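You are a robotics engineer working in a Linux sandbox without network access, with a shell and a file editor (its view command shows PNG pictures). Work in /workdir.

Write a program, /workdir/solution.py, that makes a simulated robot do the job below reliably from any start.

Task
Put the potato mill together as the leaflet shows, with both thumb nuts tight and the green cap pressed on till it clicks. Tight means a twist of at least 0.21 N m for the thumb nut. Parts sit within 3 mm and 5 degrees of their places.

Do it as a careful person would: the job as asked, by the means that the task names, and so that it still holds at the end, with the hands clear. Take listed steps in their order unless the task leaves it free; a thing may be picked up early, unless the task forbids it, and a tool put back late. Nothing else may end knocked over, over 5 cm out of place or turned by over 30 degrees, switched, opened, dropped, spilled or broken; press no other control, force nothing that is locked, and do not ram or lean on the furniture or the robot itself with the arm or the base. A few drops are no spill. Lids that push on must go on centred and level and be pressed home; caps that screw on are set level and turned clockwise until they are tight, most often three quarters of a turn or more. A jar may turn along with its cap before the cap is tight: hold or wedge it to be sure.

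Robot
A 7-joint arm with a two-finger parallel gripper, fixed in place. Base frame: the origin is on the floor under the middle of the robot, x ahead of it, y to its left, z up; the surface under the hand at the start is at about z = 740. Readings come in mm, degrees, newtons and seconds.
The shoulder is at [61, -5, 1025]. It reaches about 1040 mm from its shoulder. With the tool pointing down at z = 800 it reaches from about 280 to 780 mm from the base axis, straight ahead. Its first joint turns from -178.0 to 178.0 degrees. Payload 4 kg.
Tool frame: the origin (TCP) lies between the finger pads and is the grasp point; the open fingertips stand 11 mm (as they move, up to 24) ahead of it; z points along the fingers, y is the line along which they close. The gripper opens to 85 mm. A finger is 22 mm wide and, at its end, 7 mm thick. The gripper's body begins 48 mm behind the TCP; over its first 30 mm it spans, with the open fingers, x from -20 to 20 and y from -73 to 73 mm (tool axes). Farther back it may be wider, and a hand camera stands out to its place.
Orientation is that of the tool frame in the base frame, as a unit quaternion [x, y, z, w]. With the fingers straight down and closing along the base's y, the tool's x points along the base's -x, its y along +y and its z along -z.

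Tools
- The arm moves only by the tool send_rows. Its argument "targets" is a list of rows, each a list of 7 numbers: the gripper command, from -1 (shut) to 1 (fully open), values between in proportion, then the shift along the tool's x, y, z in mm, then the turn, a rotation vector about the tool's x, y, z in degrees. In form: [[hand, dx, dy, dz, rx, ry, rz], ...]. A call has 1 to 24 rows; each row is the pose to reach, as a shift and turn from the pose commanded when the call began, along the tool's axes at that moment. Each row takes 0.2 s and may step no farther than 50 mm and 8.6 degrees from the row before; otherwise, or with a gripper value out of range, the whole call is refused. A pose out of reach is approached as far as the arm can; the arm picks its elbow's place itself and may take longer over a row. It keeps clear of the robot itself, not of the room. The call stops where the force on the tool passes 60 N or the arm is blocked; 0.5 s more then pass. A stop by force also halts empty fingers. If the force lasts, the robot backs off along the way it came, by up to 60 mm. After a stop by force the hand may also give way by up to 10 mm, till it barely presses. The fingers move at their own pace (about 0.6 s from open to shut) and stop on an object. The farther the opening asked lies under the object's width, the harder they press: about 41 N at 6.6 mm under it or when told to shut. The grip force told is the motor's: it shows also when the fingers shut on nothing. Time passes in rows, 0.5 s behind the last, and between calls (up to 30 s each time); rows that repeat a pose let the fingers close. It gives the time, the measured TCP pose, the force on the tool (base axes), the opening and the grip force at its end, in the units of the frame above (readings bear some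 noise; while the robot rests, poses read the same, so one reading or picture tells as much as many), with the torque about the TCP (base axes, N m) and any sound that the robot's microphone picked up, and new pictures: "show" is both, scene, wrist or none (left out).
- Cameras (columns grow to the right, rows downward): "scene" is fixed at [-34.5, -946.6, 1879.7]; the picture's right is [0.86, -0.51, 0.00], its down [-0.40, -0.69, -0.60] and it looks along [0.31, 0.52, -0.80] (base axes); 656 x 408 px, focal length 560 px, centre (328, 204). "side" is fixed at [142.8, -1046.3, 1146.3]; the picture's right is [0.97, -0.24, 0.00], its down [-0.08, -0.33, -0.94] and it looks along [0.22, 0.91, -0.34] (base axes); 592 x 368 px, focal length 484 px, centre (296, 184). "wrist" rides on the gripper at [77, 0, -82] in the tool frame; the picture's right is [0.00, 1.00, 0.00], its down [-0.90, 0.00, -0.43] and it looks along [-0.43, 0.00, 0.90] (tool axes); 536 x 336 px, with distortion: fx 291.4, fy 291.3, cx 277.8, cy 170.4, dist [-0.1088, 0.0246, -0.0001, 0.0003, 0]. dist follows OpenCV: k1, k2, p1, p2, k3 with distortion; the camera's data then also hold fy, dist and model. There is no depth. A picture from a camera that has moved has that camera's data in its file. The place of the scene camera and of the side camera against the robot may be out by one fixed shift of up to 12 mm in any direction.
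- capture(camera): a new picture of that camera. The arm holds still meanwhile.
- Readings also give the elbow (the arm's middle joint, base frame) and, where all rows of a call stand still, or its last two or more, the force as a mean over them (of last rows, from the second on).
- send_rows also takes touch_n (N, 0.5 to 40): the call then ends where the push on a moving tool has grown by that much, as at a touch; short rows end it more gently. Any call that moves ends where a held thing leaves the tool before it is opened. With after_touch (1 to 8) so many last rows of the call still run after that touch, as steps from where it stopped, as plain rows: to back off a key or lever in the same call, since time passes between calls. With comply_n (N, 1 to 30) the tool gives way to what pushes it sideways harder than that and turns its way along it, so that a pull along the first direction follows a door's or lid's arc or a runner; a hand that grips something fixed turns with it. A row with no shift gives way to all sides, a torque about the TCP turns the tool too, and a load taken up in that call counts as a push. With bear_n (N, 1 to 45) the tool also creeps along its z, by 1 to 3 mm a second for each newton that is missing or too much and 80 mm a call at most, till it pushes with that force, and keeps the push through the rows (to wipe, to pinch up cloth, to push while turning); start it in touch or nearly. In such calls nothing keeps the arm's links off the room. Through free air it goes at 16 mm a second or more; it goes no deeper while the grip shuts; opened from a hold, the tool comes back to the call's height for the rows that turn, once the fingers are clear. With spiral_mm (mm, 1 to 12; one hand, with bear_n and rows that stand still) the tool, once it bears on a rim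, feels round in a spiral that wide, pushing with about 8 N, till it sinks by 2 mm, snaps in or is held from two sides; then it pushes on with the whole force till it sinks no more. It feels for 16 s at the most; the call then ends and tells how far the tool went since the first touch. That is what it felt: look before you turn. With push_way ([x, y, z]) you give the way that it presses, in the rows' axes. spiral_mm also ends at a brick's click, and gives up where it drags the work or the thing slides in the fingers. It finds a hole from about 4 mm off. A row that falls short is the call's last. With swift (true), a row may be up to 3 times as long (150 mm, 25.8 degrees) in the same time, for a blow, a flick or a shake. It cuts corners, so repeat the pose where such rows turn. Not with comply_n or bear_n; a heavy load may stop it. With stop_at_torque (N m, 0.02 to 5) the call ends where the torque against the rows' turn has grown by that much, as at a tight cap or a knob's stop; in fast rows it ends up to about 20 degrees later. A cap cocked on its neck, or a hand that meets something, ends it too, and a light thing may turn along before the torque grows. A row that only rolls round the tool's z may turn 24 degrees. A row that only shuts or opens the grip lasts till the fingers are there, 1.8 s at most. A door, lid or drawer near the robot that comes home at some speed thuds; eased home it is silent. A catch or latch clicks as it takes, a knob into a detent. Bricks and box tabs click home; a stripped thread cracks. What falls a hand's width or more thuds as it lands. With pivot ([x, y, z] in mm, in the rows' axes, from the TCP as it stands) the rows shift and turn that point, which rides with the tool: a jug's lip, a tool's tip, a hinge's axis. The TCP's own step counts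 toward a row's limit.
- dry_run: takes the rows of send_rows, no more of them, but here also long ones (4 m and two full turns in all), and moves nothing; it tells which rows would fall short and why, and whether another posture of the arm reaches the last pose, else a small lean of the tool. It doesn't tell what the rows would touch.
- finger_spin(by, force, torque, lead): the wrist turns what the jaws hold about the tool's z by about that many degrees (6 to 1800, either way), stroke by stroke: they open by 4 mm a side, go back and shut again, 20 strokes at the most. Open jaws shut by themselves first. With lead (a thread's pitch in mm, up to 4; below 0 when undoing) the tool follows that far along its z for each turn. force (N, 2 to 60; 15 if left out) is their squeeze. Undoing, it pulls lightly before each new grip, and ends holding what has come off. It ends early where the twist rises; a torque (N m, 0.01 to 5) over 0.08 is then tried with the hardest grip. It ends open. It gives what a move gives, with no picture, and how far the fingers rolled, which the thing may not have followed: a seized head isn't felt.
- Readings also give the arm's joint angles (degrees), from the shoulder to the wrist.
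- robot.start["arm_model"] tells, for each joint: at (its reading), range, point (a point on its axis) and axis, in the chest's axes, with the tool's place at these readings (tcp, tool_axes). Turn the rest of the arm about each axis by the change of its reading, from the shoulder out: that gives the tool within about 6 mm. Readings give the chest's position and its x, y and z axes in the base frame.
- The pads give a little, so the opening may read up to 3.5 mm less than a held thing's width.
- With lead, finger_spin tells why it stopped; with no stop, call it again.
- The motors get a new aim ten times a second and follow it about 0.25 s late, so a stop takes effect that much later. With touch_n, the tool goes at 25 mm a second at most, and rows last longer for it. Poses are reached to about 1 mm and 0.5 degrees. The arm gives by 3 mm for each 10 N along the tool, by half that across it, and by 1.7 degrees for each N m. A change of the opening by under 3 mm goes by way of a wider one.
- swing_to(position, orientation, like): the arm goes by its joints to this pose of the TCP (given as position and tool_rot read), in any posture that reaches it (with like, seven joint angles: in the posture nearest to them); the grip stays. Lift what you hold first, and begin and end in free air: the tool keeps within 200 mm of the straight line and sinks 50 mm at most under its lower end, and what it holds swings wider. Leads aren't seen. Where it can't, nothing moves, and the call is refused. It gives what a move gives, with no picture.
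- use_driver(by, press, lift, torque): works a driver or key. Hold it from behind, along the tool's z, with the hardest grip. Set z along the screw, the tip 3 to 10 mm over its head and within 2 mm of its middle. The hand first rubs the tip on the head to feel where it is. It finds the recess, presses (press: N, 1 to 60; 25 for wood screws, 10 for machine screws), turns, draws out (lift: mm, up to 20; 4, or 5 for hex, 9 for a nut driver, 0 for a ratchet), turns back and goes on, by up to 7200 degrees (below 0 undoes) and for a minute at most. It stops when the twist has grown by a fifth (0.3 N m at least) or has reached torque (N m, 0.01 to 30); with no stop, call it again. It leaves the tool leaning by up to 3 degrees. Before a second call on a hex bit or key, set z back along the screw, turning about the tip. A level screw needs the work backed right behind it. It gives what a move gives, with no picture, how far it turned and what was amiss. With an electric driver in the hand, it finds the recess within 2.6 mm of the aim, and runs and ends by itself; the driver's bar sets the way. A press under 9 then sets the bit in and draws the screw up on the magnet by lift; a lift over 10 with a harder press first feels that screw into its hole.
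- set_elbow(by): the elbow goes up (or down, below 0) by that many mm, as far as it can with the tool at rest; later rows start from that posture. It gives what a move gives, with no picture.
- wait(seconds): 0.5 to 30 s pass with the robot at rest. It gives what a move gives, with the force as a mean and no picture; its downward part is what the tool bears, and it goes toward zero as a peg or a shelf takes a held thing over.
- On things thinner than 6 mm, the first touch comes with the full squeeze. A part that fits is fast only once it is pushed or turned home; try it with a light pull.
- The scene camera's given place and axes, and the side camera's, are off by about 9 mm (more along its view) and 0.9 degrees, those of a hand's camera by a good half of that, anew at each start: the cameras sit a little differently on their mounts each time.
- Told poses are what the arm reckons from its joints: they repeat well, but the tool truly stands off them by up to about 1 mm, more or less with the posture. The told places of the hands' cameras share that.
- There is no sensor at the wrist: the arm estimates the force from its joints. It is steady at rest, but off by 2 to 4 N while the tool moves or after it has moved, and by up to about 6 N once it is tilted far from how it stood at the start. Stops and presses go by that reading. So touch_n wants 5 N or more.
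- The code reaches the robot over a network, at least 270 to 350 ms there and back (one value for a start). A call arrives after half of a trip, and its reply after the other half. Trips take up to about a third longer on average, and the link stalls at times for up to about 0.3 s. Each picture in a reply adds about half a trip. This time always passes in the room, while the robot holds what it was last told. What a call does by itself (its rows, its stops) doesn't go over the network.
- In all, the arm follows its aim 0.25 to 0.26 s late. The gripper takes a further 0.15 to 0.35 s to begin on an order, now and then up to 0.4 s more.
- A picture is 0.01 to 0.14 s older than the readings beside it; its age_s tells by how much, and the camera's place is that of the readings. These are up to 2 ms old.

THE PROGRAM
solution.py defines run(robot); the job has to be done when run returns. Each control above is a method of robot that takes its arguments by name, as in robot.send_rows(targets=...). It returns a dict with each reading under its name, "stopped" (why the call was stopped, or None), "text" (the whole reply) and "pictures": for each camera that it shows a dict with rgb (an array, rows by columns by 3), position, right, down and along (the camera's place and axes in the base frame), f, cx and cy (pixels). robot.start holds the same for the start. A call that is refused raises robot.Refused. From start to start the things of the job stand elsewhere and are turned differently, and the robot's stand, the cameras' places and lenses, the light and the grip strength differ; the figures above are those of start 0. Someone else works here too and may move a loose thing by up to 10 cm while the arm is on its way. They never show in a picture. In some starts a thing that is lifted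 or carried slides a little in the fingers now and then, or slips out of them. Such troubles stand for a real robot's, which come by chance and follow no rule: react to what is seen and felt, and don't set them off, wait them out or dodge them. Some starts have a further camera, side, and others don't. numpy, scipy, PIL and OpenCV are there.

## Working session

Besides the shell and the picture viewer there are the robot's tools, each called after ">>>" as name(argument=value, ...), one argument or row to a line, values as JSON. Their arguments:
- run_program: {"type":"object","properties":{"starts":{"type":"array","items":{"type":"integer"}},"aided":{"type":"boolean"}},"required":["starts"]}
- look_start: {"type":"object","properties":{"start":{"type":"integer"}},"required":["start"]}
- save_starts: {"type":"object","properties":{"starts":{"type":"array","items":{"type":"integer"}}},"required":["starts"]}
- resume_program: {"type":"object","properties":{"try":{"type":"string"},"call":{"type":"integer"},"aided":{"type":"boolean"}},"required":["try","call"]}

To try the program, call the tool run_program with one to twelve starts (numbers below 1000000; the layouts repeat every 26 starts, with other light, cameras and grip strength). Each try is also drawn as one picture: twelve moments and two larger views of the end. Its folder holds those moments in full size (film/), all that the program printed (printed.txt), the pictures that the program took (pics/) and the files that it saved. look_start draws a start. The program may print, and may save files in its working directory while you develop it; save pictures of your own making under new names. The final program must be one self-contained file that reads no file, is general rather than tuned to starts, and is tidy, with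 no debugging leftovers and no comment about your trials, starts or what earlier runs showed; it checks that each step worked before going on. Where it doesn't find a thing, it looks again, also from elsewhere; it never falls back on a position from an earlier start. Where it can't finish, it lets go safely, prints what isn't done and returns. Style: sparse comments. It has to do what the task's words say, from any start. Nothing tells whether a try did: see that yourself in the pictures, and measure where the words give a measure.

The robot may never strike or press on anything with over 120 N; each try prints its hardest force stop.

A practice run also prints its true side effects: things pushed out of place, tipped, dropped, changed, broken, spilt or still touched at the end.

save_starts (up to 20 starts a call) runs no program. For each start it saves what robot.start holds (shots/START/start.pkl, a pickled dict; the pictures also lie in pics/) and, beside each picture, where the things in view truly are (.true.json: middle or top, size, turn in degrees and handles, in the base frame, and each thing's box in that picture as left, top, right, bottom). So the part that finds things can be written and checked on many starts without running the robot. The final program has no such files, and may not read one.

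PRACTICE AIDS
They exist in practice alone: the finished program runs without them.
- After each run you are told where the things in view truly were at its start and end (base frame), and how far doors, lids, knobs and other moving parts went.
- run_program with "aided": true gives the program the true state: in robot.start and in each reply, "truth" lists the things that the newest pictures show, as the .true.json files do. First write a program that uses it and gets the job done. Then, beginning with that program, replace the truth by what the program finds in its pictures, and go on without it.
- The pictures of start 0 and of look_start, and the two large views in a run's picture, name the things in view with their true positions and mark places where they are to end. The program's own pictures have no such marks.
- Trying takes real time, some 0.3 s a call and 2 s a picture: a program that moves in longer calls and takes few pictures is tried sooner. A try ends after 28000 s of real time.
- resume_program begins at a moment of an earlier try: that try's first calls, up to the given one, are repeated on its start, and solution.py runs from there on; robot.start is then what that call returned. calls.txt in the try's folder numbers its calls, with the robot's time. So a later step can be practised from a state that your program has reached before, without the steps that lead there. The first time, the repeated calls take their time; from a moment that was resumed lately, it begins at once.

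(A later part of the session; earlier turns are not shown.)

```bash
cd /workdir; cat src/c_view.py src/e_arm.py
```

```text
# ---------------------------------------------------------------- pictures and model fitting

class View:
    """One picture. `told` is the camera's pose as read, `mount` the correction found for it."""

    def __init__(self, pic, mount=None):
        self.rgb = cv2.GaussianBlur(np.asarray(pic["rgb"], np.float32), (0, 0), .6)
        R = Rotation.from_matrix(np.c_[pic["right"], pic["down"], pic["along"]]).as_matrix()
        self.told = pose(pic["position"], R)
        self.T = self.told if mount is None else self.told @ mount
        self.f = np.array([pic["f"], pic.get("fy", pic["f"])])
        self.centre = np.array([pic["cx"], pic["cy"]])
        self.dist = np.array(pic.get("dist", np.zeros(5)))
        self.size = np.array(self.rgb.shape[1::-1])
        self.blockers = []

    def pixels(self, P, T=None):
        C = apply(inv(self.T if T is None else T), P)
        xy = np.clip(C[..., :2] / np.maximum(C[..., 2:], 1), -1.6, 1.6)
        x, y, (k1, k2, p1, p2) = xy[..., :1], xy[..., 1:], self.dist[:4]
        r = x * x + y * y
        xy = xy * (1 + k1 * r + k2 * r * r + 2 * (p1 * y + p2 * x)) + r * [p2, p1]
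        return xy * self.f + self.centre

    def inside(self, uv, margin=3):
        return ((uv > margin) & (uv < self.size - 1 - margin)).all(-1)

    def sample(self, image, uv):
        if not uv.size:
            return np.zeros(uv.shape[:-1] + image.shape[2:])
        out = cv2.remap(image, np.float32(uv).reshape(len(uv), -1, 2), None, cv2.INTER_LINEAR,
                        borderMode=cv2.BORDER_REPLICATE)
        return out.reshape(uv.shape[:-1] + image.shape[2:])

    def clear(self):
        """1 where the fingers leave the picture free."""
        mask = np.ones(self.rgb.shape[:2], np.float32)
        for shape, T in self.blockers:
            for solid in shape.solids:
                cv2.fillConvexPoly(mask, cv2.convexHull(np.int32(self.pixels(apply(T, solid.skin(20))))), 0)
        return mask

    def shows(self, P, others=()):
        ok = self.inside(self.pixels(P))
        for shape, T in [*self.blockers, *others]:
            if ok.any():
                ok[ok] = ~shape.hides(apply(inv(T), P[ok]), apply(inv(T), self.T[:3, 3]))
        return ok

    def outline(self, shape, T, others=(), spacing=2.5):
        """Visible edge points of a shape (in its own frame) and their normals in the picture."""
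        eye = apply(inv(T), self.T[:3, 3])
        P, way = shape.edges(eye, spacing * norm(eye - shape.middle) / self.f[0])
        keep = self.shows(apply(T, P), others)
        P, way = P[keep], way[keep]
        d = self.pixels(apply(T, P + .1 * way)) - self.pixels(apply(T, P))
        return P, unit(d) @ [[0, 1], [-1, 0]]

    def match(self, shape, T, reach, others=()):
        """For each edge point, the picture's edge within `reach` pixels of it and its weight."""
        P, n = self.outline(shape, T, others)
        uv = self.pixels(apply(T, P))
        s = np.arange(-np.ceil(reach) - 1, np.ceil(reach) + 1.1, .5)
        line = uv[:, None] + s[:, None] * n[:, None]
        side = (n @ [[0, 1], [-1, 0]])[:, None]
        rgb = sum(self.sample(self.rgb, line + k * side) for k in (-1, 0, 1)) / 3
        g = norm(rgb[:, 2:] - rgb[:, :-2], axis=2)
        lo, mid, hi = g[:, :-2], g[:, 1:-1], g[:, 2:]
        contrast = mid / np.sqrt(rgb[:, 2:-2].sum(2) + 30)
        strength = np.where((mid >= lo) & (mid > hi) & (contrast > .17), contrast / (contrast + .5), 0)
        i = np.arange(len(P)), (strength * np.exp(-(s[2:-2] / reach) ** 2)).argmax(1)
        off = s[2:-2][i[1]] + .25 * (hi[i] - lo[i]) / np.maximum(2 * mid[i] - lo[i] - hi[i], 1e-6)
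        return P, n, uv + np.clip(off, -reach - 1, reach + 1)[:, None] * n, strength[i]

    def support(self, shape, T, others=(), tolerance=1.):
        """How many edge points show, and how many of them the picture bears out."""
        P, n, uv, w = self.match(shape, T, 2, others)
        near = abs(((self.pixels(apply(T, P)) - uv) * n).sum(1)) < tolerance
        return np.array([len(P), (near & (w > 0)).sum()])


def descend(misfit, x, weight, leeway, scale):
    """Robust Gauss-Newton steps; each x stays near 0 as far as its leeway says."""
    for _ in range(2):
        r = misfit(x)
        J = np.stack([(misfit(x + d) - r) / .01 for d in .01 * np.eye(len(x))], 1)
        for _ in range(2):
            w = weight / (1 + (r / scale) ** 2)
            step = -np.linalg.solve(J.T * w @ J + np.diag(leeway ** -2.), J.T @ (w * r) + x / leeway ** 2)
            x, r = x + step, r + J @ step
    return x


def fit(shape, T, views, leeway, reaches=(3, 2, 1.5, 1.2), others=(), frame=np.eye(3)):
    """Moves T onto the edges. `leeway` is that of each shift and turn in `frame` (0: fixed)."""
    leeway = np.array(leeway, float)
    axes = np.kron(np.eye(2), frame)[:, leeway > 0]
    x = np.zeros(axes.shape[1])
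    for reach in reaches:
        seen = [(v, *v.match(shape, nudged(T, axes @ x), reach, others)) for v in views]

        def misfit(x):
            M = nudged(T, axes @ x)
            return np.hstack([((v.pixels(apply(M, P)) - uv) * n).sum(1) for v, P, n, uv, _ in seen])

        x = descend(misfit, x, np.hstack([s[4] for s in seen]), leeway[leeway > 0], .4 * reach)
    return nudged(T, axes @ x)


def calibrate(views, things, mount, reaches):
    """Adjusts the hand camera's mount and the things' places together, so that all views agree."""
    def posed(i, x):
        dx, dy, yaw = x[6 + 3 * i:9 + 3 * i]
        return nudged(things[i].T, np.array([dx, dy, 0, 0, 0, yaw]))

    x = np.zeros(6 + 3 * len(things))
    leeway = np.array([4, 4, 4, .7, .7, .7] + [8, 8, 4] * len(things))
    for reach in reaches:
        seen = [(v, i, *v.match(t.shape, posed(i, x), reach)) for v in views for i, t in enumerate(things)
                if v.inside(v.pixels(t.middle()), -60)]

        def misfit(x):
            M, T = mount @ nudged(np.eye(4), x[:6]), [posed(i, x) for i in range(len(things))]
            return np.hstack([((v.pixels(apply(T[i], P), v.told @ M) - uv) * n).sum(1) for v, i, P, n, uv, _ in seen])

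        x = descend(misfit, x, np.hstack([s[-1] for s in seen]), leeway, .4 * reach)
        for v in views:
            v.T = v.told @ mount @ nudged(np.eye(4), x[:6])
    for i, t in enumerate(things):
        t.T = posed(i, x)
    return mount @ nudged(np.eye(4), x[:6])


# ---------------------------------------------------------------- moving the arm

class Arm:
    def __init__(self, robot):
        self.robot, self.asked, self.mount, self.bias = robot, 85, np.eye(4), np.zeros(3)
        self.loaded, self.gripped, self.heard = False, 0, ""
        self.note(robot.start)

    def note(self, reply):
        """Takes in a reply's readings and returns why the call was stopped, if it was."""
        self.reply, self.q, self.width = reply, np.array(reply["joint angles"]), reply["gripper_width"]
        self.T = pose(reply["position"] + self.bias, Rotation.from_quat(reply["tool_rot"]).as_matrix())
        self.heard += "".join(line for line in reply["text"].splitlines() if line.startswith("heard"))
        if self.loaded and (self.width < max(1, self.gripped - 6) or "left the tool" in (reply["stopped"] or "")):
            self.loaded = False
            raise Failed("it slipped out of the fingers")
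        return reply["stopped"]

    def send(self, path, origin=None, widths=None, **options):
        """Sends poses as rows. `origin` is the pose last commanded, where that is known."""
        moves = inv(self.T if origin is None else origin) @ path
        rows = [np.r_[np.clip(width / 42.5 - 1, -1, 1), M[:3, 3], turn_of(M[:3, :3])].round(4).tolist()
                for M, width in zip(moves, widths or itertools.repeat(self.asked))]
        try:
            return self.note(self.robot.send_rows(targets=rows, show="none", **options))
        except self.robot.Refused as why:
            raise Failed(f"a move was refused: {why}")

    def move(self, T, step=35, spin=7.5, **options):
        """Goes straight to T, easing in at the end."""
        for _ in range(12):
            path = steps(self.T, T, step, spin)
            if len(path) < 24:
                return self.send(path[:-1] + [between(([self.T] + path)[-2], T, .7), T], **options)
            stopped = self.send(path[:22], **options)
            if stopped:
                return stopped
        return "it makes no headway"

    def set_fingers(self, width):
        self.asked, self.loaded = width, False
        self.send([self.T])

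    def check(self, stopped, T):
        if stopped and norm(self.T[:3, 3] - T[:3, 3]) > 10:
            raise Failed(f"the arm was stopped: {stopped}")

    def swing(self, T):
        q = posture(T)
        if q is None:
            raise Failed("a pose is out of reach")
        try:
            self.check(self.note(self.robot.swing_to(position=(T[:3, 3] - self.bias).tolist(), like=q.tolist(),
                                                     orientation=Rotation.from_matrix(T[:3, :3]).as_quat().tolist())), T)
        except self.robot.Refused:
            for P in [forward(j)[2] for j in np.linspace(self.q, q, 5)[1:-1]] + [T]:
                self.check(self.move(P), P)

    def travel(self, T, room, load=None):
        """Goes to T over the top of things, or straight if it is near and the way is clear."""
        def clear(a, b):
            return a is not None and all(room.gap(forward(q)[2], self.width, load) > 18
                                         for q in np.linspace(a, b, 25)[1:-1])

        over = None
        if len(steps(self.T, T, 35, 7.5)) > 4 or room.line_gap(self.T, T, self.width, load) < 8:
            for height in (125, 170, 205, 250, 295, 350):
                up, end = (room.aloft(P, self.width, load, TABLE + height) for P in (self.T, T))
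                if posture(end) is None:
                    continue
                over = end
                if clear(posture(up), posture(end)) or height > 290:
                    if up is not self.T and posture(up) is not None:
                        self.check(self.move(up, 25 if load else 35), up)
                    if clear(self.q, posture(end)):
                        break
            self.swing(T if over is None else over)
        if over is not T:
            self.check(self.move(T), T)

    def look(self):
        view = View(self.robot.capture(camera="wrist")["pictures"]["wrist"], self.mount)
        offset = (view.told @ inv(CAMERA))[:3, 3] - self.T[:3, 3]
        self.bias, self.T = self.bias + offset, shifted(self.T, offset)
        view.blockers = [(fingers(self.width), self.T)]
        return view

    def viewpoint(self, target, eye, twist, room):
        """A tool pose that aims the camera at the target from about `eye`, the last joint near `twist`."""
        def penalty(T):
            return np.inf if room.gap(T, self.width) < 25 or room.overhang(T) > 60 else 0

        options = []
        for pull in (0, 50, 100, 160, 230, -50, -100):
            at = eye - pull * unit((eye - SHOULDER) * [1, 1, 0])
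            for roll in range(0, 360, 15):
                T = pose(at, align(Z, target - at) @ rz(roll)) @ inv(CAMERA)
                cost = strain(T) + abs(pull) / 12
                if cost < np.inf:
                    options.append((cost + abs(posture(T)[6] - twist) / 15, T))
        best = cheapest(options, 99, penalty)
```

```bash
cd /workdir; cat src/d_plan.py
```

```text
# ---------------------------------------------------------------- reach and clearance

SHOULDER = np.array([60, 0, 1025.])
UPPER_ARM, FOREARM, WRIST = 420.8, 314.3, 309.5
MAST = np.array([-55, 167, 0.])
TRUNK = np.vstack([rod(50, 740, 1100).skin(12) + SHOULDER * X, rod(36, 740, 1500).skin(12) + MAST])
APPROACH = 60


def forward(q):
    """Elbow, wrist and tool pose at joint angles q."""
    R = rz(q[0]) @ ry(q[1])
    elbow = SHOULDER + UPPER_ARM * R[:, 2]
    R = R @ rz(-q[2]) @ ry(q[3])
    wrist = elbow + FOREARM * R[:, 2]
    R = R @ rz(-q[4]) @ ry(q[5]) @ rz(180 - q[6])
    return elbow, wrist, pose(wrist + WRIST * R[:, 2], R)


def mast_gap(elbow, wrist):
    s = np.linspace(0, 1, 12)[:, None]
    P = np.vstack([SHOULDER + s * (elbow - SHOULDER), elbow + s * (wrist - elbow)])
    return norm((P - MAST)[:, :2], axis=1).min()


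def posture(T):
    """Elbow-up joint angles for a tool pose, the elbow swung aside only for the mast; None if out of reach."""
    W = T[:3, 3] - WRIST * T[:3, 2] - SHOULDER
    if not 255 < norm(W) < 727:
        return None
    ahead = bearing(W)
    for j1 in np.arange(min(ahead, 95), min(ahead, 95) - 31, -5):
        a, b, c = rz(-j1) @ W
        k = (UPPER_ARM ** 2 + a * a + b * b + c * c - FOREARM ** 2) / (2 * UPPER_ARM * np.hypot(a, c))
        if k > .999:
            return None
        j2 = 90 - np.degrees(np.arctan2(c, a) + np.arccos(k))
        elbow = SHOULDER + UPPER_ARM * (rz(j1) @ ry(j2))[:, 2]
        if mast_gap(elbow, SHOULDER + W) < 100:
            continue
        f = ry(-j2) @ [a, b, c] - UPPER_ARM * Z
        j3, j4 = -bearing(f), angle(f, Z)
        M = (rz(j1) @ ry(j2) @ rz(-j3) @ ry(j4)).T @ T[:3, :3] @ rz(180)
        sign = 1 if M[0, 2] > 0 else -1
        q = np.array([j1, j2, j3, j4, -bearing(sign * M[:2, 2]), sign * angle(M[:, 2], Z),
                      -bearing(sign * M[2, :2] * [-1, 1])])
        return q if abs(q[2]) < 85 and abs(q[5]) < 112 and abs(q[6]) < 135 else None


def strain(T):
    """How awkward a tool pose is for the arm."""
    q = posture(T)
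    if q is None:
        return np.inf
    return (abs(q[6]) / 90) ** 3 + (q[4] / 50) ** 2 + np.clip(28 - q[5], 0, 30) / 5 + max(0, 28 - q[3]) / 5


def hand_gap(T, width, cloud, sweep=0):
    """The least distance of the hand from the table and the cloud; all but the fingers counts as 4 mm thicker."""
    spans = hand_spans(width)
    spans[:, 0, 2] -= sweep
    extra = np.r_[0, 1, np.full(len(spans) - 2, 4)]
    up = T[2, :3]
    table = (np.minimum(spans[:, 0] * up, spans[:, 1] * up)[:, ::2].sum(1) - spans[:, 1, 1] * abs(up[1])
             + T[2, 3] - TABLE - extra).min()
    P = apply(inv(T), cloud)
    P[:, 1] = abs(P[:, 1])
    P = P[(P[:, 1] < 110) & (abs(P[:, 0] - 20) < 120) & (P[:, 2] < 55), None]
    d = np.maximum(spans[:, 0] - P, P - spans[:, 1])
    gaps = norm(np.maximum(d, 0), axis=2) + np.minimum(d.max(2), 0) - extra
    return gaps.min(initial=30) if table > .8 else -9


def backed(T, by):
    return T @ pose(-by * Z)


def between(A, B, s):
    return pose(A[:3, 3] + s * (B[:3, 3] - A[:3, 3]), A[:3, :3] @ turn(s * turn_of(A[:3, :3].T @ B[:3, :3])))


def steps(A, B, shift, spin):
    n = int(max(norm(B[:3, 3] - A[:3, 3]) / shift, norm(turn_of(A[:3, :3].T @ B[:3, :3])) / spin)) + 1
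    return [between(A, B, (i + 1) / n) for i in range(n)]


class Room:
    """What the hand has to keep clear of while it handles `thing`."""

    def __init__(self, things, thing=None):
        self.cloud = np.vstack([TRUNK] + [t.cloud() for t in things if t is not thing])
        free = [t.cloud() for t in things] + [t.T[:3, 3] + 270 * S[:3, 0] for t in things if t.kind is BASE for S in ROUND]
        self.sides = ConvexHull(np.vstack([TRUNK] + free)[:, :2]).equations if things else np.zeros((1, 3))

    def near(self, p):
        return self.cloud[norm(self.cloud - p, axis=1) < 420]

    def overhang(self, T):
        """How far the hand stands out over the area that the things show to be free of walls."""
        P = apply(T, [(103, 0, -95), (-64, 0, -95), (0, 74, -70), (0, -74, -70), (50, 0, -350), (-50, 0, -350),
                      (0, 50, -350), (0, -50, -350)])
        return max(0, (P[:, :2] @ self.sides[:, :2].T + self.sides[:, 2]).max())

    def gap(self, T, width, load=None):
        """`load` is a carried thing, posed in the tool's frame."""
        gap = hand_gap(T, width, self.cloud)
        if load:
            box = Box(load.shape.middle, np.ptp(load.shape.cloud, axis=0))
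            gap = min(gap, box.gap(apply(inv(T @ load.T), self.cloud)).min())
        return gap

    def line_gap(self, A, B, width, load):
        path = steps(A, B, 20, 8)
        return min(self.gap(T, width, load) for T in path) if all(posture(T) is not None for T in path) else -99

    def free_spots(self, kind, outline):
        """The roomiest spots of the table within an outline of places where things have stood."""
        sides = ConvexHull(outline[:, :2]).equations
        xs, ys = (np.arange(a, b, 30) for a, b in zip(outline.min(0)[:2], outline.max(0)[:2]))
        spots = [np.array([x, y, TABLE]) for x in xs for y in ys if (sides @ [x, y, 1]).max() < -kind.shape.radius]
        tall = .6 * np.minimum(self.cloud[:, 2] - TABLE, 150)

        def worth(p):
            free = (norm((self.cloud - p)[:, :2], axis=1) - tall).min() - kind.shape.radius
            return min(free, 70) - abs(norm((p - SHOULDER)[:2]) - 500) / 6 if free > 5 else -np.inf

        chosen = []
        for p in sorted(spots, key=worth, reverse=True):
            if len(chosen) < 3 and worth(p) > -np.inf and all(norm(p - c) > 80 for c in chosen):
                chosen.append(p)
        return chosen

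    def aloft(self, T, width, load, height):
        """A pose over T, drawn in towards the robot if need be, with hand and load above `height`."""
        low = apply(T @ load.T, load.shape.cloud)[:, 2].min() if load else T[2, 3] - 30
        if low > height:
            return T
        inward, best = unit((SHOULDER - T[:3, 3]) * [1, 1, 0]), (-np.inf, T)
        for pull in (0, 25, -25, 50, -50, 80, 120, 160, 210):
            up = shifted(T, (height - low) * Z + pull * inward)
            gap = self.line_gap(T, up, width, load)
            best = max(best, (min(gap, 12) - abs(pull) / 60, up), key=lambda b: b[0])
            if gap > 12:
                break
        return best[1]


def cheapest(options, limit, penalty):
    """The best of (cost, value) options once penalty(value) is added, if under the limit."""
    best = None
    for cost, value in sorted(options, key=lambda o: o[0]):
        if cost >= limit:
            break
        cost += penalty(value)
        if cost < limit:
            limit, best = cost, (cost, value)
    return best


Plan = collections.namedtuple("Plan", "cost thing grip start goal release")


def plan_transfer(thing, goals, rise, room, slide=0, shunned=()):
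    """The best grip, and the part's poses before and after, to bring it down from `rise` over one of the goals.

    The part may be let go up to `slide` above its goal. Returns None if no grip serves for both ends.
    """
    kind, best, limit = thing.kind, None, 60
    starts = [thing.T @ F @ S for F in kind.flips for S in kind.turns]
    at_start, at_goal = room.near(thing.T[:3, 3]), room.near(goals[0][:3, 3])

    def crowding(T, gap):
        return np.inf if gap < .4 else np.interp(gap, [0, 2, 7, 20], [24, 14, 3, 0]) + max(0, room.overhang(T) - 50) / 8

    def facing(poses):
        """Those at which the hand comes from above, with the fingers about level."""
        return [P for P in poses if P[2, :3] @ grip.T[:3, 2] < -.55 and abs(P[2, :3] @ grip.T[:3, 1]) < .45]

    def pick_penalty(start):
        T = start @ grip.T
        if any(norm(T - S) < 3 and norm((T - S)[:3, :3]) < .1 for S in shunned):
            return np.inf
        if posture(backed(T, APPROACH)) is None or posture(shifted(T, 35 * Z)) is None:
            return np.inf
        return crowding(T, hand_gap(T, grip.open, at_start, APPROACH))

    def release_height(goal):
        for up in np.arange(0, slide + 1, 8):
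            gap = min(hand_gap(shifted(goal @ grip.T, h * Z), grip.open, at_goal, 20) for h in (up, up + 25))
            if gap > (2 if up + 8 > slide else 6):
                return up, gap
        return 0, -1

    def place_penalty(goal):
        up, gap = release_height(goal)
        return up / 16 + crowding(goal @ grip.T, gap) + strain(shifted(goal @ grip.T, rise * Z))

    for grip in sorted(kind.grips, key=lambda g: g.cost):
        if grip.cost >= limit:
            break
        if not facing(starts) or not facing(goals):
            continue
        if hand_gap(shifted(grip.T, 2000 * Z), grip.open, kind.shape.cloud + 2000 * Z, APPROACH) < 1:
            continue
        pick = cheapest([(strain(S @ grip.T), S) for S in facing(starts)], limit - grip.cost, pick_penalty)
        place = pick and cheapest([(strain(G @ grip.T), G) for G in facing(goals)], limit - grip.cost - pick[0],
                                  place_penalty)
        if place:
            limit = grip.cost + pick[0] + place[0]
            best = Plan(limit, thing, grip, pick[1], place[1], release_height(place[1])[0])
    return best


def plan_setting_down(thing, spot, room, shunned=()):
    """Ways to bring a part to a spot on the table: standing, or else lying so that it can be stood up from there."""
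    kind = thing.kind
    choices = [[kind.lying(spot, 0, yaw) for yaw in range(0, 360, 15)]]
    if not thing.upright():
        homeward = bearing(SHOULDER - spot) + 90
        choices += [[kind.lying(spot, tilt, homeward + yaw) @ S for S in kind.turns]
                    for tilt in kind.rests[:0:-1] for yaw in (0, 50, -50, 100, -100)]
    return filter(None, (plan_transfer(thing, goals, 35, room, 0, shunned) for goals in choices))


def hemmed(thing, things, shunned=()):
    """What it costs just to take a part up and put it back."""
    plan = plan_transfer(thing, [thing.T @ S for S in thing.kind.turns], 35, Room(things, thing), 0, shunned)
    return plan.cost if plan else np.inf


def plan_stroke(nut, room):
    """The widest swing of the hand round a nut, as a grip and its tool poses in the tightening sense."""
    cloud, options = room.near(nut.T[:3, 3]), []
    for grip in nut.kind.grips[:7]:
        ring = [nut.T @ pose(R=rz(-a)) @ grip.T for a in range(0, 360, 8)]
        costs = np.array([strain(T) if hand_gap(T, grip.open, cloud) > 1.5 else np.inf for T in ring])
        stride = 1 if grip.lean else 2
        for first, length in itertools.product(range(len(ring)), range(3, 12)):
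            run = (first + np.arange(stride * length + 1)) % len(ring)
            if costs[run].max() < 5:
                options.append((len(run) - abs(grip.lean) / 4 - costs[run].mean(), grip, [ring[i] for i in run[::stride]]))
    if not options:
        raise Failed("the hand has no room to turn it")
    return max(options, key=lambda o: o[0])[1:]
```

```bash
cd /workdir; cat src/f_find.py; cat dev/hook.py dev/run_dev.py dev/state.py dev/sub.py
```

```text
# ---------------------------------------------------------------- finding things

def share(counts):
    return counts[1] / (counts[0] + 5)


def blurred(image, sigma):
    return cv2.GaussianBlur(np.float32(image), (0, 0), sigma)


def grown(mask, size):
    return cv2.dilate(np.float32(mask), np.ones((size, size)))


def edge_field(view):
    """Each pixel's edge direction as a double-angle vector, of length near 1 on a clear edge."""
    root = np.sqrt(view.rgb + 8)
    gx, gy = cv2.Sobel(root, -1, 1, 0), cv2.Sobel(root, -1, 0, 1)
    power = (gx * gx + gy * gy).sum(2)
    field = np.dstack([(gx * gx - gy * gy).sum(2), 2 * (gx * gy).sum(2)])
    return field / (power + 1.5 + 8 * np.median(power))[..., None]


def scan(shape, poses, fields, axes, span, step):
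    """Slides each pose over a grid along the axes; returns (score, pose) where it best meets the edges."""
    ticks = np.arange(-(span // step), span // step + 1) * step
    grid = np.array(list(itertools.product(ticks, repeat=len(axes))))
    found = []
    for T in poses:
        score = np.zeros(len(grid))
        for view, field in fields:
            P, n = view.outline(shape, T, spacing=np.clip(shape.radius / 10, 3, 8))
            P = apply(T, P)
            slopes = np.stack([(view.pixels(P + a) - view.pixels(P - a)).ravel() / 2 for a in axes])
            seen = view.sample(field, view.pixels(P) + (grid @ slopes).reshape(len(grid), -1, 2))
            score += seen[..., 0] @ (n[:, 0] ** 2 - n[:, 1] ** 2) + seen[..., 1] @ (2 * n.prod(1)) - .1 * len(P)
        found.append((score.max(), shifted(T, grid[score.argmax()] @ axes)))
    return sorted(found, key=lambda f: -f[0])


def footprint(thing, ground, margin):
    ij = ((thing.cloud() - ground[0, 0]) / 3).round().astype(int)[:, :2]
    ij = ij[((ij >= 0) & (ij < len(ground))).all(1)]
    mask = np.zeros(ground.shape[:2])
    mask[ij[:, 1], ij[:, 0]] = 1
    return grown(mask, margin) > 0


def clash(a, b):
    """Whether two things would be in one place. The sieve's holes look like the edges of any grey part."""
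    if b.kind is LEAFLET:
        x, y, z = apply(inv(b.T), a.cloud()).T
        return ((abs(x) < 210) & (y > .55 * z - 97)).any()
    if b.kind is SIEVE and a.kind.tint == "grey":
        return norm((a.middle() - b.middle())[:2]) < 48
    return norm(a.middle() - b.middle()) < 16


class Search:
    """Looks for things in a set of pictures, within `reach` of a place on the table."""

    def __init__(self, views, place, reach):
        self.views, self.place, self.reach = views, np.r_[place[:2], TABLE], reach
        logs = {v: np.log(blurred(v.rgb, .6) + 4) @ np.float32([[0, 1, 0], [1, -1, 1], [0, 0, -1]]) for v in views}
        lit = {v: np.median(c[c[..., 0] > np.percentile(c[..., 0], 65)], 0) for v, c in logs.items()}
        white = np.median(list(lit.values()), 0)
        self.colours = {v: np.moveaxis(c - [lit[v][0], *white[1:]], 2, 0) for v, c in logs.items()}
        self.edges = {v: edge_field(v) for v in views}

    def tinted(self, view, kind):
        return TINTS[kind.tint](*self.colours[view])

    def seeds(self, kind, things, deck=None):
        """Spots on the table or a deck where the views agree on a patch of the kind's colour, the likeliest first."""
        centre, reach = self.place, min(self.reach, 420) if kind is LEAFLET else self.reach
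        if deck:
            centre, reach = deck.middle() * [1, 1, 0] + (deck.cloud()[:, 2].min() + DECKS[deck.kind]) * Z, 180
        ticks = np.arange(-max(reach, 180), max(reach, 180), 3.)
        ground = centre + np.dstack([*np.meshgrid(ticks, ticks), np.zeros([len(ticks)] * 2)])
        total, weight = np.zeros((2, *ground.shape[:2]))
        for view in self.views:
            mask, sharp = self.tinted(view, kind), norm(self.edges[view], axis=2) > .5
            if kind is LEAFLET:
                mask = blurred(sharp, 12) > .25
            elif kind.tint == "grey":
                mask = mask * grown(sharp, 3)
            uv = view.pixels(ground + (120 if kind is LEAFLET else min(kind.height / 2, 15)) * Z)
            seen = view.inside(uv) * view.sample(view.clear(), uv)
            total += seen * np.sqrt(view.sample(blurred(mask, 1), uv))
            weight += seen
        agreed = (total / (weight + .5)) ** 2
        for t in things:
            if t.kind is LEAFLET:
                P = apply(inv(t.T), ground)
                agreed[(P[..., 1] > -95) & (abs(P[..., 0]) < 215) | (P[..., 1] > 70)] = 0
            elif t.kind.tint == kind.tint or t.shape.radius < 40 or kind is LEAFLET:
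                agreed[footprint(t, ground, 3)] = 0
        size = np.sqrt(np.ptp(kind.shape.cloud, axis=0)[:2].prod()) / 8
        blobs = blurred(agreed, size) - blurred(agreed, 2.5 * size)
        peaks = (blobs == ndimage.maximum_filter(blobs, int(3 * size))) & (blobs > .012)
        peaks &= (norm(ground - self.place, axis=2) < self.reach + 30) & (norm(ground[..., :2], axis=2) > 150)
        if deck:
            peaks &= footprint(deck, ground, 9)
        return ground[peaks][np.argsort(-blobs[peaks])]

    def best_views(self, P, things):
        others = [(t.shape, t.T) for t in things]
        around = P + 25 * np.array([X, -X, Y, -Y, Z])
        shown = {v: v.shows(around, others).mean() ** 2 / norm(v.T[:3, 3] - P) for v in self.views}
        return sorted((v for v in self.views if shown[v]), key=shown.get)[-4:]

    def judge(self, thing, views, things):
        """Edge points in view, and those of them that lie on an edge of the thing's colour."""
        counts = np.zeros(2)
        for view in views:
            P, n, uv, w = view.match(thing.shape, thing.T, 2, thing.neighbours(things))
            near = abs(((view.pixels(apply(thing.T, P)) - uv) * n).sum(1)) < 1.1
            counts += len(P), view.sample(grown(self.tinted(view, thing.kind), 7), uv) @ (near & (w > 0))
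        return counts

    def fields(self, kind, spot, blur, things):
        """The best views of a spot, each with its edges of the kind's colour blurred by so many mm."""
        return [(v, blurred(self.edges[v] * grown(self.tinted(v, kind), 7)[..., None],
                            blur * v.f[0] / norm(v.T[:3, 3] - spot))) for v in self.best_views(spot + 15 * Z, things)]

    def candidate(self, kind, seed, things):
        radius, plane = kind.shape.radius, np.array([X, Y])
        step = np.clip(radius / 20, 2, 6)
        fields, found = self.fields(kind, seed, .7 * step, things), [(-np.inf, 0, Thing(kind, pose()))]
        for tilt in kind.rests if fields else ():
            poses = [kind.lying(seed, tilt, yaw) for yaw in kind.yaws(tilt, 100 * step / radius)]
            poses = [T for T in poses if kind is not LEAFLET or T[:3, 1] @ seed > 0]
            T = scan(kind.shape, poses, fields, plane, 12 + .6 * radius, step)[0][1]
            for fine in (3, 1.5) if radius > 110 else ():
                fields = self.fields(kind, T[:3, 3], .7 * fine, things) or fields
                poses = [T @ pose(R=rz(a * fine / 2.5 + flip)) for a in range(-6, 7) for flip in (0, 180)[:1 + (kind is STAND)]]
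                T = scan(kind.shape, poses, fields, plane, 10 * fine, fine)[0][1]
            found.append(self.settle(Thing(kind, T), [f[0] for f in fields], things))
        return max(found, key=lambda f: f[0])

    def askew(self, guess, things):
        """Like `candidate`, for a part near a guess that may have come to rest against other things."""
        kind, T, middle = guess.kind, guess.T, pose(guess.shape.middle)
        fine = np.clip(kind.shape.radius / 25, 1.3, 2.5)
        for most, swing, step in ((3.2, 13, 1.8 * fine), (1.5, 10, 1.4 * fine), (1.5, 5, fine)):
            fields = self.fields(kind, (T @ middle)[:3, 3], .7 * step, things)
            if len(fields) < 2:
                return -np.inf, 0, guess
            turns = [v for v in itertools.product(range(-3, 4), range(-3, 4), [0] if kind.turns is ROUND else [-1, 0, 1])
                     if norm(v[:2]) < most]
            poses = [T @ middle @ pose(R=turn(swing * np.array(v))) @ inv(middle) for v in turns]
            T = scan(kind.shape, poses, fields, np.eye(3), 5 * step, step)[0][1]
        evidence, support, thing = self.settle(Thing(kind, T), [f[0] for f in fields], things, [3, 3, 3, 4, 4, 4])
        return .85 * evidence if thing.cloud()[:, 2].min() > TABLE - 4 else -np.inf, support - .06, thing

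    def perched(self, kind, seat, rise, things):
        """Like `candidate`, for a part that has dropped on to what it goes on, at any turn and height."""
        poses = [shifted(seat @ pose(R=rz(a)), h * Z) for a in kind.yaws(0, 4) for h in np.arange(2, rise + 6, 9)]
        fields = self.fields(kind, seat[:3, 3] + rise * Z, 1.5, things)
        if len(fields) < 2:
            return -np.inf, 0, None
        thing = Thing(kind, scan(kind.shape, poses, fields, Z[None], 4.5, 1.5)[0][1])
        return self.settle(thing, [f[0] for f in fields], things, [2, 2, 2, 2, 2, 3])

    def settle(self, thing, views, things, leeway=None):
        """Fits a thing to the views; returns the evidence for it, the share of its edges found, and the thing."""
        others = thing.neighbours(things)
        thing.T = fit(thing.shape, thing.T, views, leeway or thing.leeway(5), (4, 2.5, 1.5), others)
        counts = self.judge(thing, views, things)
        if thing.kind.grips and len(views) > 1 and .4 < share(counts) < .7:
            slanted = Thing(thing.kind, fit(thing.shape, thing.T, views, [3, 3, 2, 4, 4, 4], (4, 2.5, 1.5), others))
            better = self.judge(slanted, views, things)
            if share(better) > max(share(counts) + .15, .72):
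                thing.T, counts = slanted.T, better
        return (counts[1] - .45 * counts[0]) / max(len(views), 2), share(counts), thing

    def holds(self, thing, things):
        """Whether a thing is still about where it was, as far as the views tell. Its pose is made exact."""
        views = self.best_views(thing.middle() + 10 * Z, [t for t in things if t is not thing and not t.placed])
        if len(views) < 2:
            return True
        _, support, fitted = self.settle(Thing(thing.kind, thing.T), views, things=[t for t in things if t is not thing])
        if support > .6:
            thing.T = fitted.T
        return support > .45

    def find(self, wanted, things, least, fallen=False, guess=None):
        """Adds to `things` those of the wanted kinds that show with at least that much evidence.

        A guess from other pictures is more readily believed."""
        decks = [t for t in things if t.kind in DECKS and t.upright()
                 and norm((t.middle() - self.place)[:2]) < self.reach + t.shape.radius]
        seeds = [(kind, self.seeds(kind, things, deck)) for kind in dict.fromkeys(wanted)
                 for deck in [None] + [d for d in decks if kind.shape.radius < 70 and d.kind.tint != kind.tint]]
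        views = guess and self.best_views(guess.middle() + 10 * Z, things)
        found = [self.settle(Thing(guess.kind, guess.T), views, things), self.askew(guess, things)] if views else []
        for rank in range(10):
            fresh = [self.candidate(kind, spots[rank], things) for kind, spots in seeds if rank < len(spots)]
            found += fresh + [self.askew(f[2], things) for f in fresh if fallen and rank < 4 and .25 < f[1] < .8]
            missing, chosen = list(wanted), []
            for evidence, support, thing in sorted(found, key=lambda f: -f[0]):
                apart = not any(clash(thing, t) for t in things + [c[1] for c in chosen])
                expected = not thing.kind.grips or guess and norm(guess.middle() - thing.middle()) < 15
                floor = .5 if expected else .6 - min(.07, evidence / 500)
                if thing.kind in missing and evidence > least and support > floor and apart:
                    missing.remove(thing.kind)
                    chosen.append((support, thing))
            if not missing and rank >= len(wanted) - 1 and min(c[0] for c in chosen) > .8 - .025 * rank:
                break
        self.found = found  # DEV
        things += [c[1] for c in chosen]
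        return missing


# ---- development hooks
import pickle, time, os
_log=open('log.txt','a',buffering=1)
def log(*a):
    print(*[np.round(x,2).tolist() if isinstance(x,(np.ndarray,float)) else x for x in a],file=_log)
class Spy:
    def __init__(s,r):
        s.r=r; s.start=r.start; s.Refused=r.Refused; s.n=0; s.truth=list(r.start.get('truth',[])); s.last=r.start; s.shots=0; s.t0=time.time()
    def __getattr__(s,name):
        def call(**k):
            s.n+=1
            try: o=getattr(s.r,name)(**k)
            except s.Refused as e:
                log(f'  #{s.n} {name} REFUSED',str(e)[:200]); raise
            if 'truth' in o and o.get('pictures'):
                s.truth=o['truth']+[t for t in s.truth if s.n<45 and not any(t['name']==u['name'] and t['centre']==u['centre'] for u in o['truth'])]
            if name=='capture':
                p=o['pictures'][k['camera']]
                p=dict(p,rgb=np.asarray(p['rgb'],np.uint8)); pickle.dump(dict(pic=p,o={a:b for a,b in s.last.items() if a not in('pictures','truth','text')},truth=o.get('truth')),open(f'p{s.n:04d}.pkl','wb'))
                log(f'  #{s.n} capture',k['camera'])
            elif name!='dry_run':
                s.last=o
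                extra=[l for l in o['text'].split('\n') if not l.startswith(('time_s','position','tool_rot','force','wrist_t','gripper_','joint a','elbow','chest','mean f','joints allow','stopped in'))]
                kk={a:b for a,b in k.items() if a not in('targets','show','position','orientation','like')}
                if 'targets' in k: kk['n']=len(k['targets']); kk['to']=np.round(k['targets'][-1],1).tolist()
                log(f'  #{s.n} {name}',kk,'t',round(o['time_s'],1),'p',np.round(o['position'],1).tolist(),'F',np.round(o['force'],0).astype(int).tolist(),'w',o['gripper_width'],'q',np.round(o['joint angles']).astype(int).tolist(),o['stopped'] or '',' | '.join(extra)[:400])
            return o
        return call
def error(job,thing):
    c=[t for t in job.arm.robot.truth if KINDS.get(t['name']) is thing.kind]
    if not c: return ''
    m=apply(thing.T,thing.kind.height/2*Z) if thing.kind not in (LEAFLET,CRANK) else thing.middle(); t=min(c,key=lambda t:norm(m-t['centre']))
    return f"TRUE-est {np.round(t['centre']-m,1).tolist()} c {[int(x) for x in t['centre']]} yaw {t['yaw']}/{bearing(thing.T[:3,0]):.0f} tilt {t['tilt']}/{angle(thing.T[:3,2],Z):.1f}"
def dump(job):
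    a=job.arm
    pickle.dump(dict(things=[(t.kind.name,t.T,t.placed) for t in job.things],steps=[job.things.index(s.thing) for s in job.steps if s.thing],outline=job.outline,mount=a.mount,bias=a.bias,hand=a.asked,t=a.reply['time_s'],p=a.reply['position']),open(f'state{a.robot.n:04d}.pkl','wb'))
    return round(a.reply['time_s'])
def restore(job):
    import glob
    a=job.arm; S=[(pickle.load(open(f,'rb')),f) for f in glob.glob(f'/workdir/runs/*_start{START}/state*.pkl')]
    s,f=min((s for s in S if 'steps' in s[0]),key=lambda s:abs(s[0]['t']-a.reply['time_s'])+norm(np.array(s[0]['p'])-a.reply['position']))
    log('restored',f); K={k.name:k for k in KINDS.values()}
    for n,T,pl in s['things']:
        job.things.append(Thing(K[n],T)); job.things[-1].placed=pl
    for st,i in zip(job.steps,s['steps']): st.thing=job.things[i]; st.done=True
    job.outline=s['outline']
    a.mount,a.bias,a.asked=s['mount'],s['bias'],s['hand']; a.note(a.reply); np.save('mount.npy',a.mount)
START=int(os.getcwd().split('start')[-1].split('_')[0])
def stress(job):
    a=job.arm; swing=a.swing; done=set(); rng=np.random.default_rng(START)
    def dropping(T):
        step=next(s for s in job.steps if not s.done)
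        if a.loaded and step not in done and step.kind.name in DROP[START]:
            done.add(step); path=steps(a.T,T,40,7.5)[:21]; k=int(rng.integers(0,max(1,len(path)*2//3))); path=(path+[path[-1]]*3)[:k+3]; w=min(1,(a.width+12)/42.5-1)
            rows=[[w if k<=i<k+2 else -1,*map(float,M[:3,3]),*map(float,turn_of(M[:3,:3]))] for i,M in enumerate(inv(a.T)@path)]
            log('DROP',step.kind.name,k,len(path)); a.loaded=False; a.note(a.robot.send_rows(targets=rows,show='none')); a.set_fingers(0); raise Failed('it slipped out of the fingers')
        swing(T)
    a.swing=dropping
def after(job):
    a=job.arm; a.robot.truth=[]; a.look()
    log('END',[(t['name'][-5:],t['centre'],t['tilt']) for t in a.robot.truth[:20] if t['name'] in('mill crank','end cap','paddle spindle','mill base')][:4])
def run(robot):
    import traceback
    robot=Spy(robot); job=Job(robot)
    if START in DROP: stress(job)
    try:
        if robot.start['time_s']>1: restore(job)
        else: job.survey(); job.clear_site()
        for step in job.steps[:LAST]:
            if not step.done:
                if START in DROP and step.kind is NUT: job.tighten=lambda step: setattr(step.thing,'T',shifted(step.thing.T,.5*Z))
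                job.perform(step)
        log('DONE'); print('done'); after(job)
    except Failed as e: log('FAILED',e,robot.n,dump(job)); print('failed',e)
    except Exception: log('CRASH',traceback.format_exc()); print('crash')
    job.withdraw()
    log('real',time.time()-robot.t0,'cpu',time.process_time(),'sim',job.arm.reply['time_s'])
def astray(step):
    if START not in ASTRAY or step.kind.name not in ASTRAY[START]: return np.zeros(3)
    a=np.random.default_rng(START+int(step.seat[2,3])).uniform(0,360); d=ASTRAY[START][step.kind.name]*rz(a)@X; log('ASTRAY',d); return d
ASTRAY={22:{'cap':4,'crank':3.5},3:{'cap':0},2:{'crank':3,'cap':2.5},9:{'crank':3.5,'cap':3}}
LAST=99
DROP={4:('cream sleeve','thumb nut','cap','crank'),7:('thumb nut','cap','crank','brass collar'),8:('spindle','sieve disc','thumb nut','cap'),15:('bowl','hopper','bridge','spindle')}
from lay import *
def load_state(f):
    s=pickle.load(open(f,'rb')); job=Job.__new__(Job); job.steps=leaflet_steps(); K={k.name:k for k in KINDS.values()}; job.things=[]
    for n,T,pl in s['things']:
        job.things.append(Thing(K[n],T)); job.things[-1].placed=pl
    for st,i in zip(job.steps,s['steps']): st.thing=job.things[i]
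    job.outline=s['outline']; return job
def last(run): return sorted(glob.glob(f'/workdir/runs/{run}/state*.pkl'))[-1]
def why(thing,room,n=8):
    kind=thing.kind; starts=[thing.T@F@S for F in kind.flips for S in kind.turns]; cl=room.near(thing.T[:3,3]); out=[]
    for g in kind.grips:
        for S in starts:
            T=S@g.T
            if T[2,2]<-.55 and abs(T[2,1])<.45:
                out.append((round(hand_gap(T,g.open,cl,APPROACH),1),round(strain(T),1),posture(backed(T,APPROACH)) is not None,posture(shifted(T,35*Z)) is not None,round(float(g.lean)),g.open,round(room.overhang(T)),round(bearing(T[:3,0]))))
    ok=[o for o in out if o[1]<99]; print(len(out),'reachable',len(ok))
    for o in sorted(ok,key=lambda o:-o[0])[:n]: print('  ',*o)
def sub(p,*pairs):
    s=open(p).read()
    for a,b in pairs:
        assert s.count(a)==1,(p,s.count(a),a)
        s=s.replace(a,b)
    open(p,'w').write(s)
def swap(p,start,end,new):
    s=open(p).read(); a=s.index(start); b=s.index(end,a) if end else len(s); open(p,'w').write(s[:a]+new+s[b:])
```

```bash
cd /workdir; for s in 30 33; do echo "== $s"; grep -v '^  #' runs/023_start$s/log.txt | sed -n '/===== hopper/,$p' | cut -c1-260; done
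```

```text
== 30
===== hopper 85 198
plan [('hopper', 0, 1)] 0
pick hopper lean 0.0 cost 1.03 support 0.79 moved 1.24 TRUE-est [-2.2, 0.9, 0.0] c [188, 597, 766] yaw 137.0/-43 tilt 0/0.0
width 4.8 3
in hand 0.47 0.57 shift [1.08, 1.1, 3.23] turn [0.26, -0.54, -0.62] TRUE-est [-0.8, 1.4, 2.0] c [415, 334, 948] yaw 139.0/-38 tilt 1/0.4
mate [204, 190] [0.73, 0.84, -0.01] [-0.12, 0.1, -0.19] TRUE-est [-0.7, 1.2, 0.9] c [416, 333, 821] yaw -39.0/141 tilt 0/0.1
in hand 0.64 0.64 shift [0.15, 0.57, -0.53] turn [-0.45, -0.38, -0.82] TRUE-est [-0.5, 0.6, 1.5] c [417, 332, 941] yaw 139.0/-38 tilt 1/0.6
mate [377, 365] [-0.16, -0.15, -0.1] [-0.11, 0.08, 0.05] TRUE-est [-0.7, 1.2, 1.0] c [416, 333, 821] yaw -39.0/141 tilt 0/0.2
down left 70.19 rise 84.0 [-1.82, 8.45] [-1.3, 1.8, -2.4]
in hand 0.25 0.65 shift [-11.82, -0.16, -4.63] turn [0.35, -11.89, -1.18] TRUE-est [-2.1, -0.0, -0.8] c [417, 325, 942] yaw 141.0/-32 tilt 10/10.4
mate [577, 551] [-0.05, -0.05, -0.07] [-0.07, 0.04, 0.04] TRUE-est [-0.7, 1.1, 1.0] c [416, 333, 821] yaw -39.0/141 tilt 0/0.3
down left 85.62 rise 84.0 [0.44, 0.66] [0.2, -0.5, -5.0]
felt 32.22 [0.14, -3.94] [1.1, -0.9, 0.4]
in hand 0.36 0.73 shift [4.04, 0.09, 2.04] turn [-0.1, 3.33, -0.61] TRUE-est [-2.3, 0.6, 0.7] c [414, 336, 939] yaw 133.0/-40 tilt 4/3.2
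mate [683, 662] [-0.06, -0.13, 0.0] [-0.07, 0.05, 0.02] TRUE-est [-0.7, 1.2, 1.0] c [416, 333, 821] yaw -39.0/141 tilt 0/0.4
down left 84.62 rise 84.0 [0.5, 0.54] [-0.6, -0.5, -3.5]
felt 4.82 [-3.3, -3.46] [0.2, -0.3, -5.1]
placed 0.42 [-0.96, -0.08, 0.0] TRUE-est [-7.2, -6.1, 1.0] c [407, 324, 844] yaw 136.0/-39 tilt 9/0.4
TROUBLE it does not show in its place
base now [0.0, 0.0, 0.0] TRUE-est [-0.7, 1.2, 1.0] c [416, 333, 821] yaw -39.0/141 tilt 0/0.4
seated? [-1.28, -0.28, 0.7] 0.41
perched? -27.32 0.35 TRUE-est [-8.7, -8.2, -1.4] c [407, 324, 844] yaw 136.0/130 tilt 9/1.0
base now [-0.48, 0.27, 0.0] TRUE-est [-0.2, 0.9, 1.0] c [416, 333, 821] yaw -39.0/141 tilt 0/0.4
base now [0.19, 0.24, 0.0] TRUE-est [-0.4, 0.7, 1.0] c [416, 333, 821] yaw -39.0/141 tilt 0/0.4
base now [-0.09, -0.32, 0.0] TRUE-est [-0.3, 1.0, 1.0] c [416, 333, 821] yaw -39.0/141 tilt 0/0.4
base now [-0.13, -0.1, 0.0] TRUE-est [-0.2, 1.1, 1.0] c [416, 333, 821] yaw -39.0/141 tilt 0/0.4
FAILED it was not found 202 509
real 999.92 cpu 102.42 sim 516.1
== 33
===== hopper 86 192
plan [('hopper', 0, 1)] 0
pick hopper lean 0.0 cost 1.26 support 0.72 moved 0.71 TRUE-est [-2.1, 1.1, 0.0] c [374, 606, 766] yaw -53.0/123 tilt 0/0.0
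width 2.9 3
in hand 0.64 0.64 shift [0.41, 1.3, 0.15] turn [-0.02, 0.19, 0.5] TRUE-est [-1.8, 1.1, 0.8] c [552, 347, 950] yaw -41.0/135 tilt 0/0.2
mate [174, 167] [0.56, 0.1, -0.41] [0.05, -0.02, 0.09] TRUE-est [-2.4, 0.6, 0.8] c [551, 347, 821] yaw -45.0/135 tilt 0/0.1
in hand 0.63 0.63 shift [0.05, 0.06, -0.14] turn [0.07, 0.08, 0.03] TRUE-est [-1.8, 1.4, 0.0] c [552, 347, 939] yaw -41.0/134 tilt 0/0.1
mate [332, 316] [-0.07, -0.15, -0.18] [0.04, 0.0, -0.0] TRUE-est [-2.4, 0.8, 1.0] c [551, 347, 821] yaw -45.0/135 tilt 0/0.1
down left 85.37 rise 84.0 [-0.79, 0.38] [0.2, -0.1, 0.2]
in hand 0.63 0.63 shift [0.08, 0.1, 0.02] turn [-0.09, 0.02, -0.03] TRUE-est [-2.0, 0.6, -0.2] c [552, 347, 938] yaw -41.0/135 tilt 0/0.1
mate [504, 479] [-0.02, 0.06, -0.04] [0.01, 0.0, 0.01] TRUE-est [-2.4, 0.8, 1.0] c [551, 347, 821] yaw -45.0/135 tilt 0/0.1
down left 85.28 rise 84.0 [0.15, 0.35] [-1.4, -0.1, -1.4]
felt 80.08 [-0.05, 4.85] [-2.6, 2.0, 0.1]
in hand 0.63 0.63 shift [0.56, -0.1, -0.1] turn [-0.02, 0.56, -0.12] TRUE-est [-1.6, 1.1, -0.0] c [552, 347, 939] yaw -41.0/135 tilt 1/0.4
mate [675, 641] [-0.02, 0.01, -0.04] [0.01, -0.0, -0.01] TRUE-est [-2.3, 0.8, 1.0] c [551, 347, 821] yaw -45.0/135 tilt 0/0.2
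down left 85.81 rise 84.0 [0.02, 0.15] [-1.9, 2.5, -1.1]
felt 84.41 [1.42, -0.15] [2.2, 3.9, 4.5]
in hand 0.57 0.57 shift [0.98, -0.52, -0.08] turn [0.18, 0.87, 0.27] TRUE-est [-1.4, 1.1, 0.4] c [552, 348, 939] yaw -41.0/135 tilt 1/0.9
mate [840, 797] [0.01, 0.01, 0.0] [-0.01, -0.02, -0.0] TRUE-est [-2.3, 0.7, 1.0] c [551, 347, 821] yaw -45.0/135 tilt 0/0.2
down left 85.02 rise 84.0 [-0.17, -0.26] [-1.0, 0.3, 0.0]
felt 78.52 [-2.37, 3.64] [-4.5, -2.7, 7.8]
TROUBLE it does not go on
in hand 0.34 0.62 shift [4.02, 0.49, -0.2] turn [-0.19, 3.82, -0.19] TRUE-est [-0.9, 1.3, -0.0] c [379, 606, 800] yaw -55.0/121 tilt 4/3.4
base now [-0.24, 0.67, 0.0] TRUE-est [-2.1, 0.1, 1.0] c [551, 347, 821] yaw -45.0/135 tilt 0/0.2
plan [('hopper', 0, 1)] 0
pick hopper lean 0.0 cost 1.26 support 0.71 moved 0.33 TRUE-est [-1.8, 0.9, 0.0] c [375, 607, 766] yaw -54.0/122 tilt 0/0.0
width 2.9 3
in hand 0.64 0.64 shift [0.1, 1.46, -0.16] turn [-0.22, 0.13, 0.41] TRUE-est [-1.6, 0.6, -0.1] c [552, 346, 949] yaw -41.0/135 tilt 0/0.1
mate [176, 167] [-0.03, -0.68, 0.13] [0.02, 0.0, -0.13] TRUE-est [-2.1, 0.8, 0.9] c [551, 347, 821] yaw -45.0/135 tilt 0/0.2
in hand 0.63 0.63 shift [0.1, 0.17, -0.19] turn [0.02, 0.05, -0.16] TRUE-est [-1.7, 1.2, 0.1] c [552, 347, 939] yaw -41.0/135 tilt 0/0.1
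mate [338, 325] [0.08, 0.0, 0.0] [-0.03, -0.01, 0.02] TRUE-est [-2.1, 0.7, 0.9] c [551, 347, 821] yaw -45.0/135 tilt 0/0.1
down left 85.02 rise 84.0 [0.02, -0.16] [-1.6, 0.5, 1.1]
in hand 0.63 0.63 shift [0.05, 0.01, -0.16] turn [0.01, -0.03, 0.02] TRUE-est [-1.9, 1.3, 0.5] c [552, 347, 940] yaw -41.0/135 tilt 0/0.3
mate [512, 487] [0.03, 0.01, 0.01] [-0.02, -0.0, -0.0] TRUE-est [-2.2, 0.7, 0.9] c [551, 347, 821] yaw -45.0/135 tilt 0/0.1
down left 85.08 rise 84.0 [-0.23, 0.01] [-2.4, 1.3, -0.9]
felt 52.78 [-1.73, -11.39] [-0.2, -0.9, 0.5]
in hand 0.61 0.61 shift [0.23, -0.17, -0.14] turn [0.07, 0.25, 0.05] TRUE-est [-1.8, 1.0, 0.7] c [551, 347, 940] yaw -41.0/135 tilt 0/0.3
mate [683, 648] [0.05, -0.03, -0.01] [0.0, -0.02, -0.01] TRUE-est [-2.2, 0.7, 0.9] c [551, 347, 821] yaw -45.0/135 tilt 0/0.1
down left 84.77 rise 84.0 [-0.08, -0.32] [-0.6, 2.2, 0.0]
felt 5.67 [6.32, -0.42] [1.1, 0.9, -1.9]
placed 0.34 [-0.63, 0.7, 0.0] TRUE-est [4.3, 9.3, 0.9] c [560, 356, 844] yaw -39.0/135 tilt 9/0.1
TROUBLE it does not show in its place
base now [0.0, 0.0, 0.0] TRUE-est [-2.2, 0.7, 0.9] c [551, 347, 821] yaw -45.0/135 tilt 0/0.1
seated? [-0.23, 0.28, 1.25] 0.4
perched? -13.77 0.41 TRUE-est [6.1, 9.4, -0.6] c [560, 356, 844] yaw -39.0/146 tilt 9/0.8
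base now [-0.25, 0.51, 0.0] TRUE-est [-1.9, 0.2, 0.9] c [551, 347, 821] yaw -45.0/135 tilt 0/0.1
base now [0.05, -0.02, 0.0] TRUE-est [-2.0, 0.2, 0.9] c [551, 347, 821] yaw -45.0/135 tilt 0/0.1
base now [0.03, 0.14, 0.0] TRUE-est [-2.0, 0.1, 0.9] c [551, 347, 821] yaw -45.0/135 tilt 0/0.1
base now [0.1, -0.34, 0.0] TRUE-est [-2.1, 0.4, 0.9] c [551, 347, 821] yaw -45.0/135 tilt 0/0.1
FAILED it was not found 256 643
real 1248.07 cpu 132.61 sim 649.3
```

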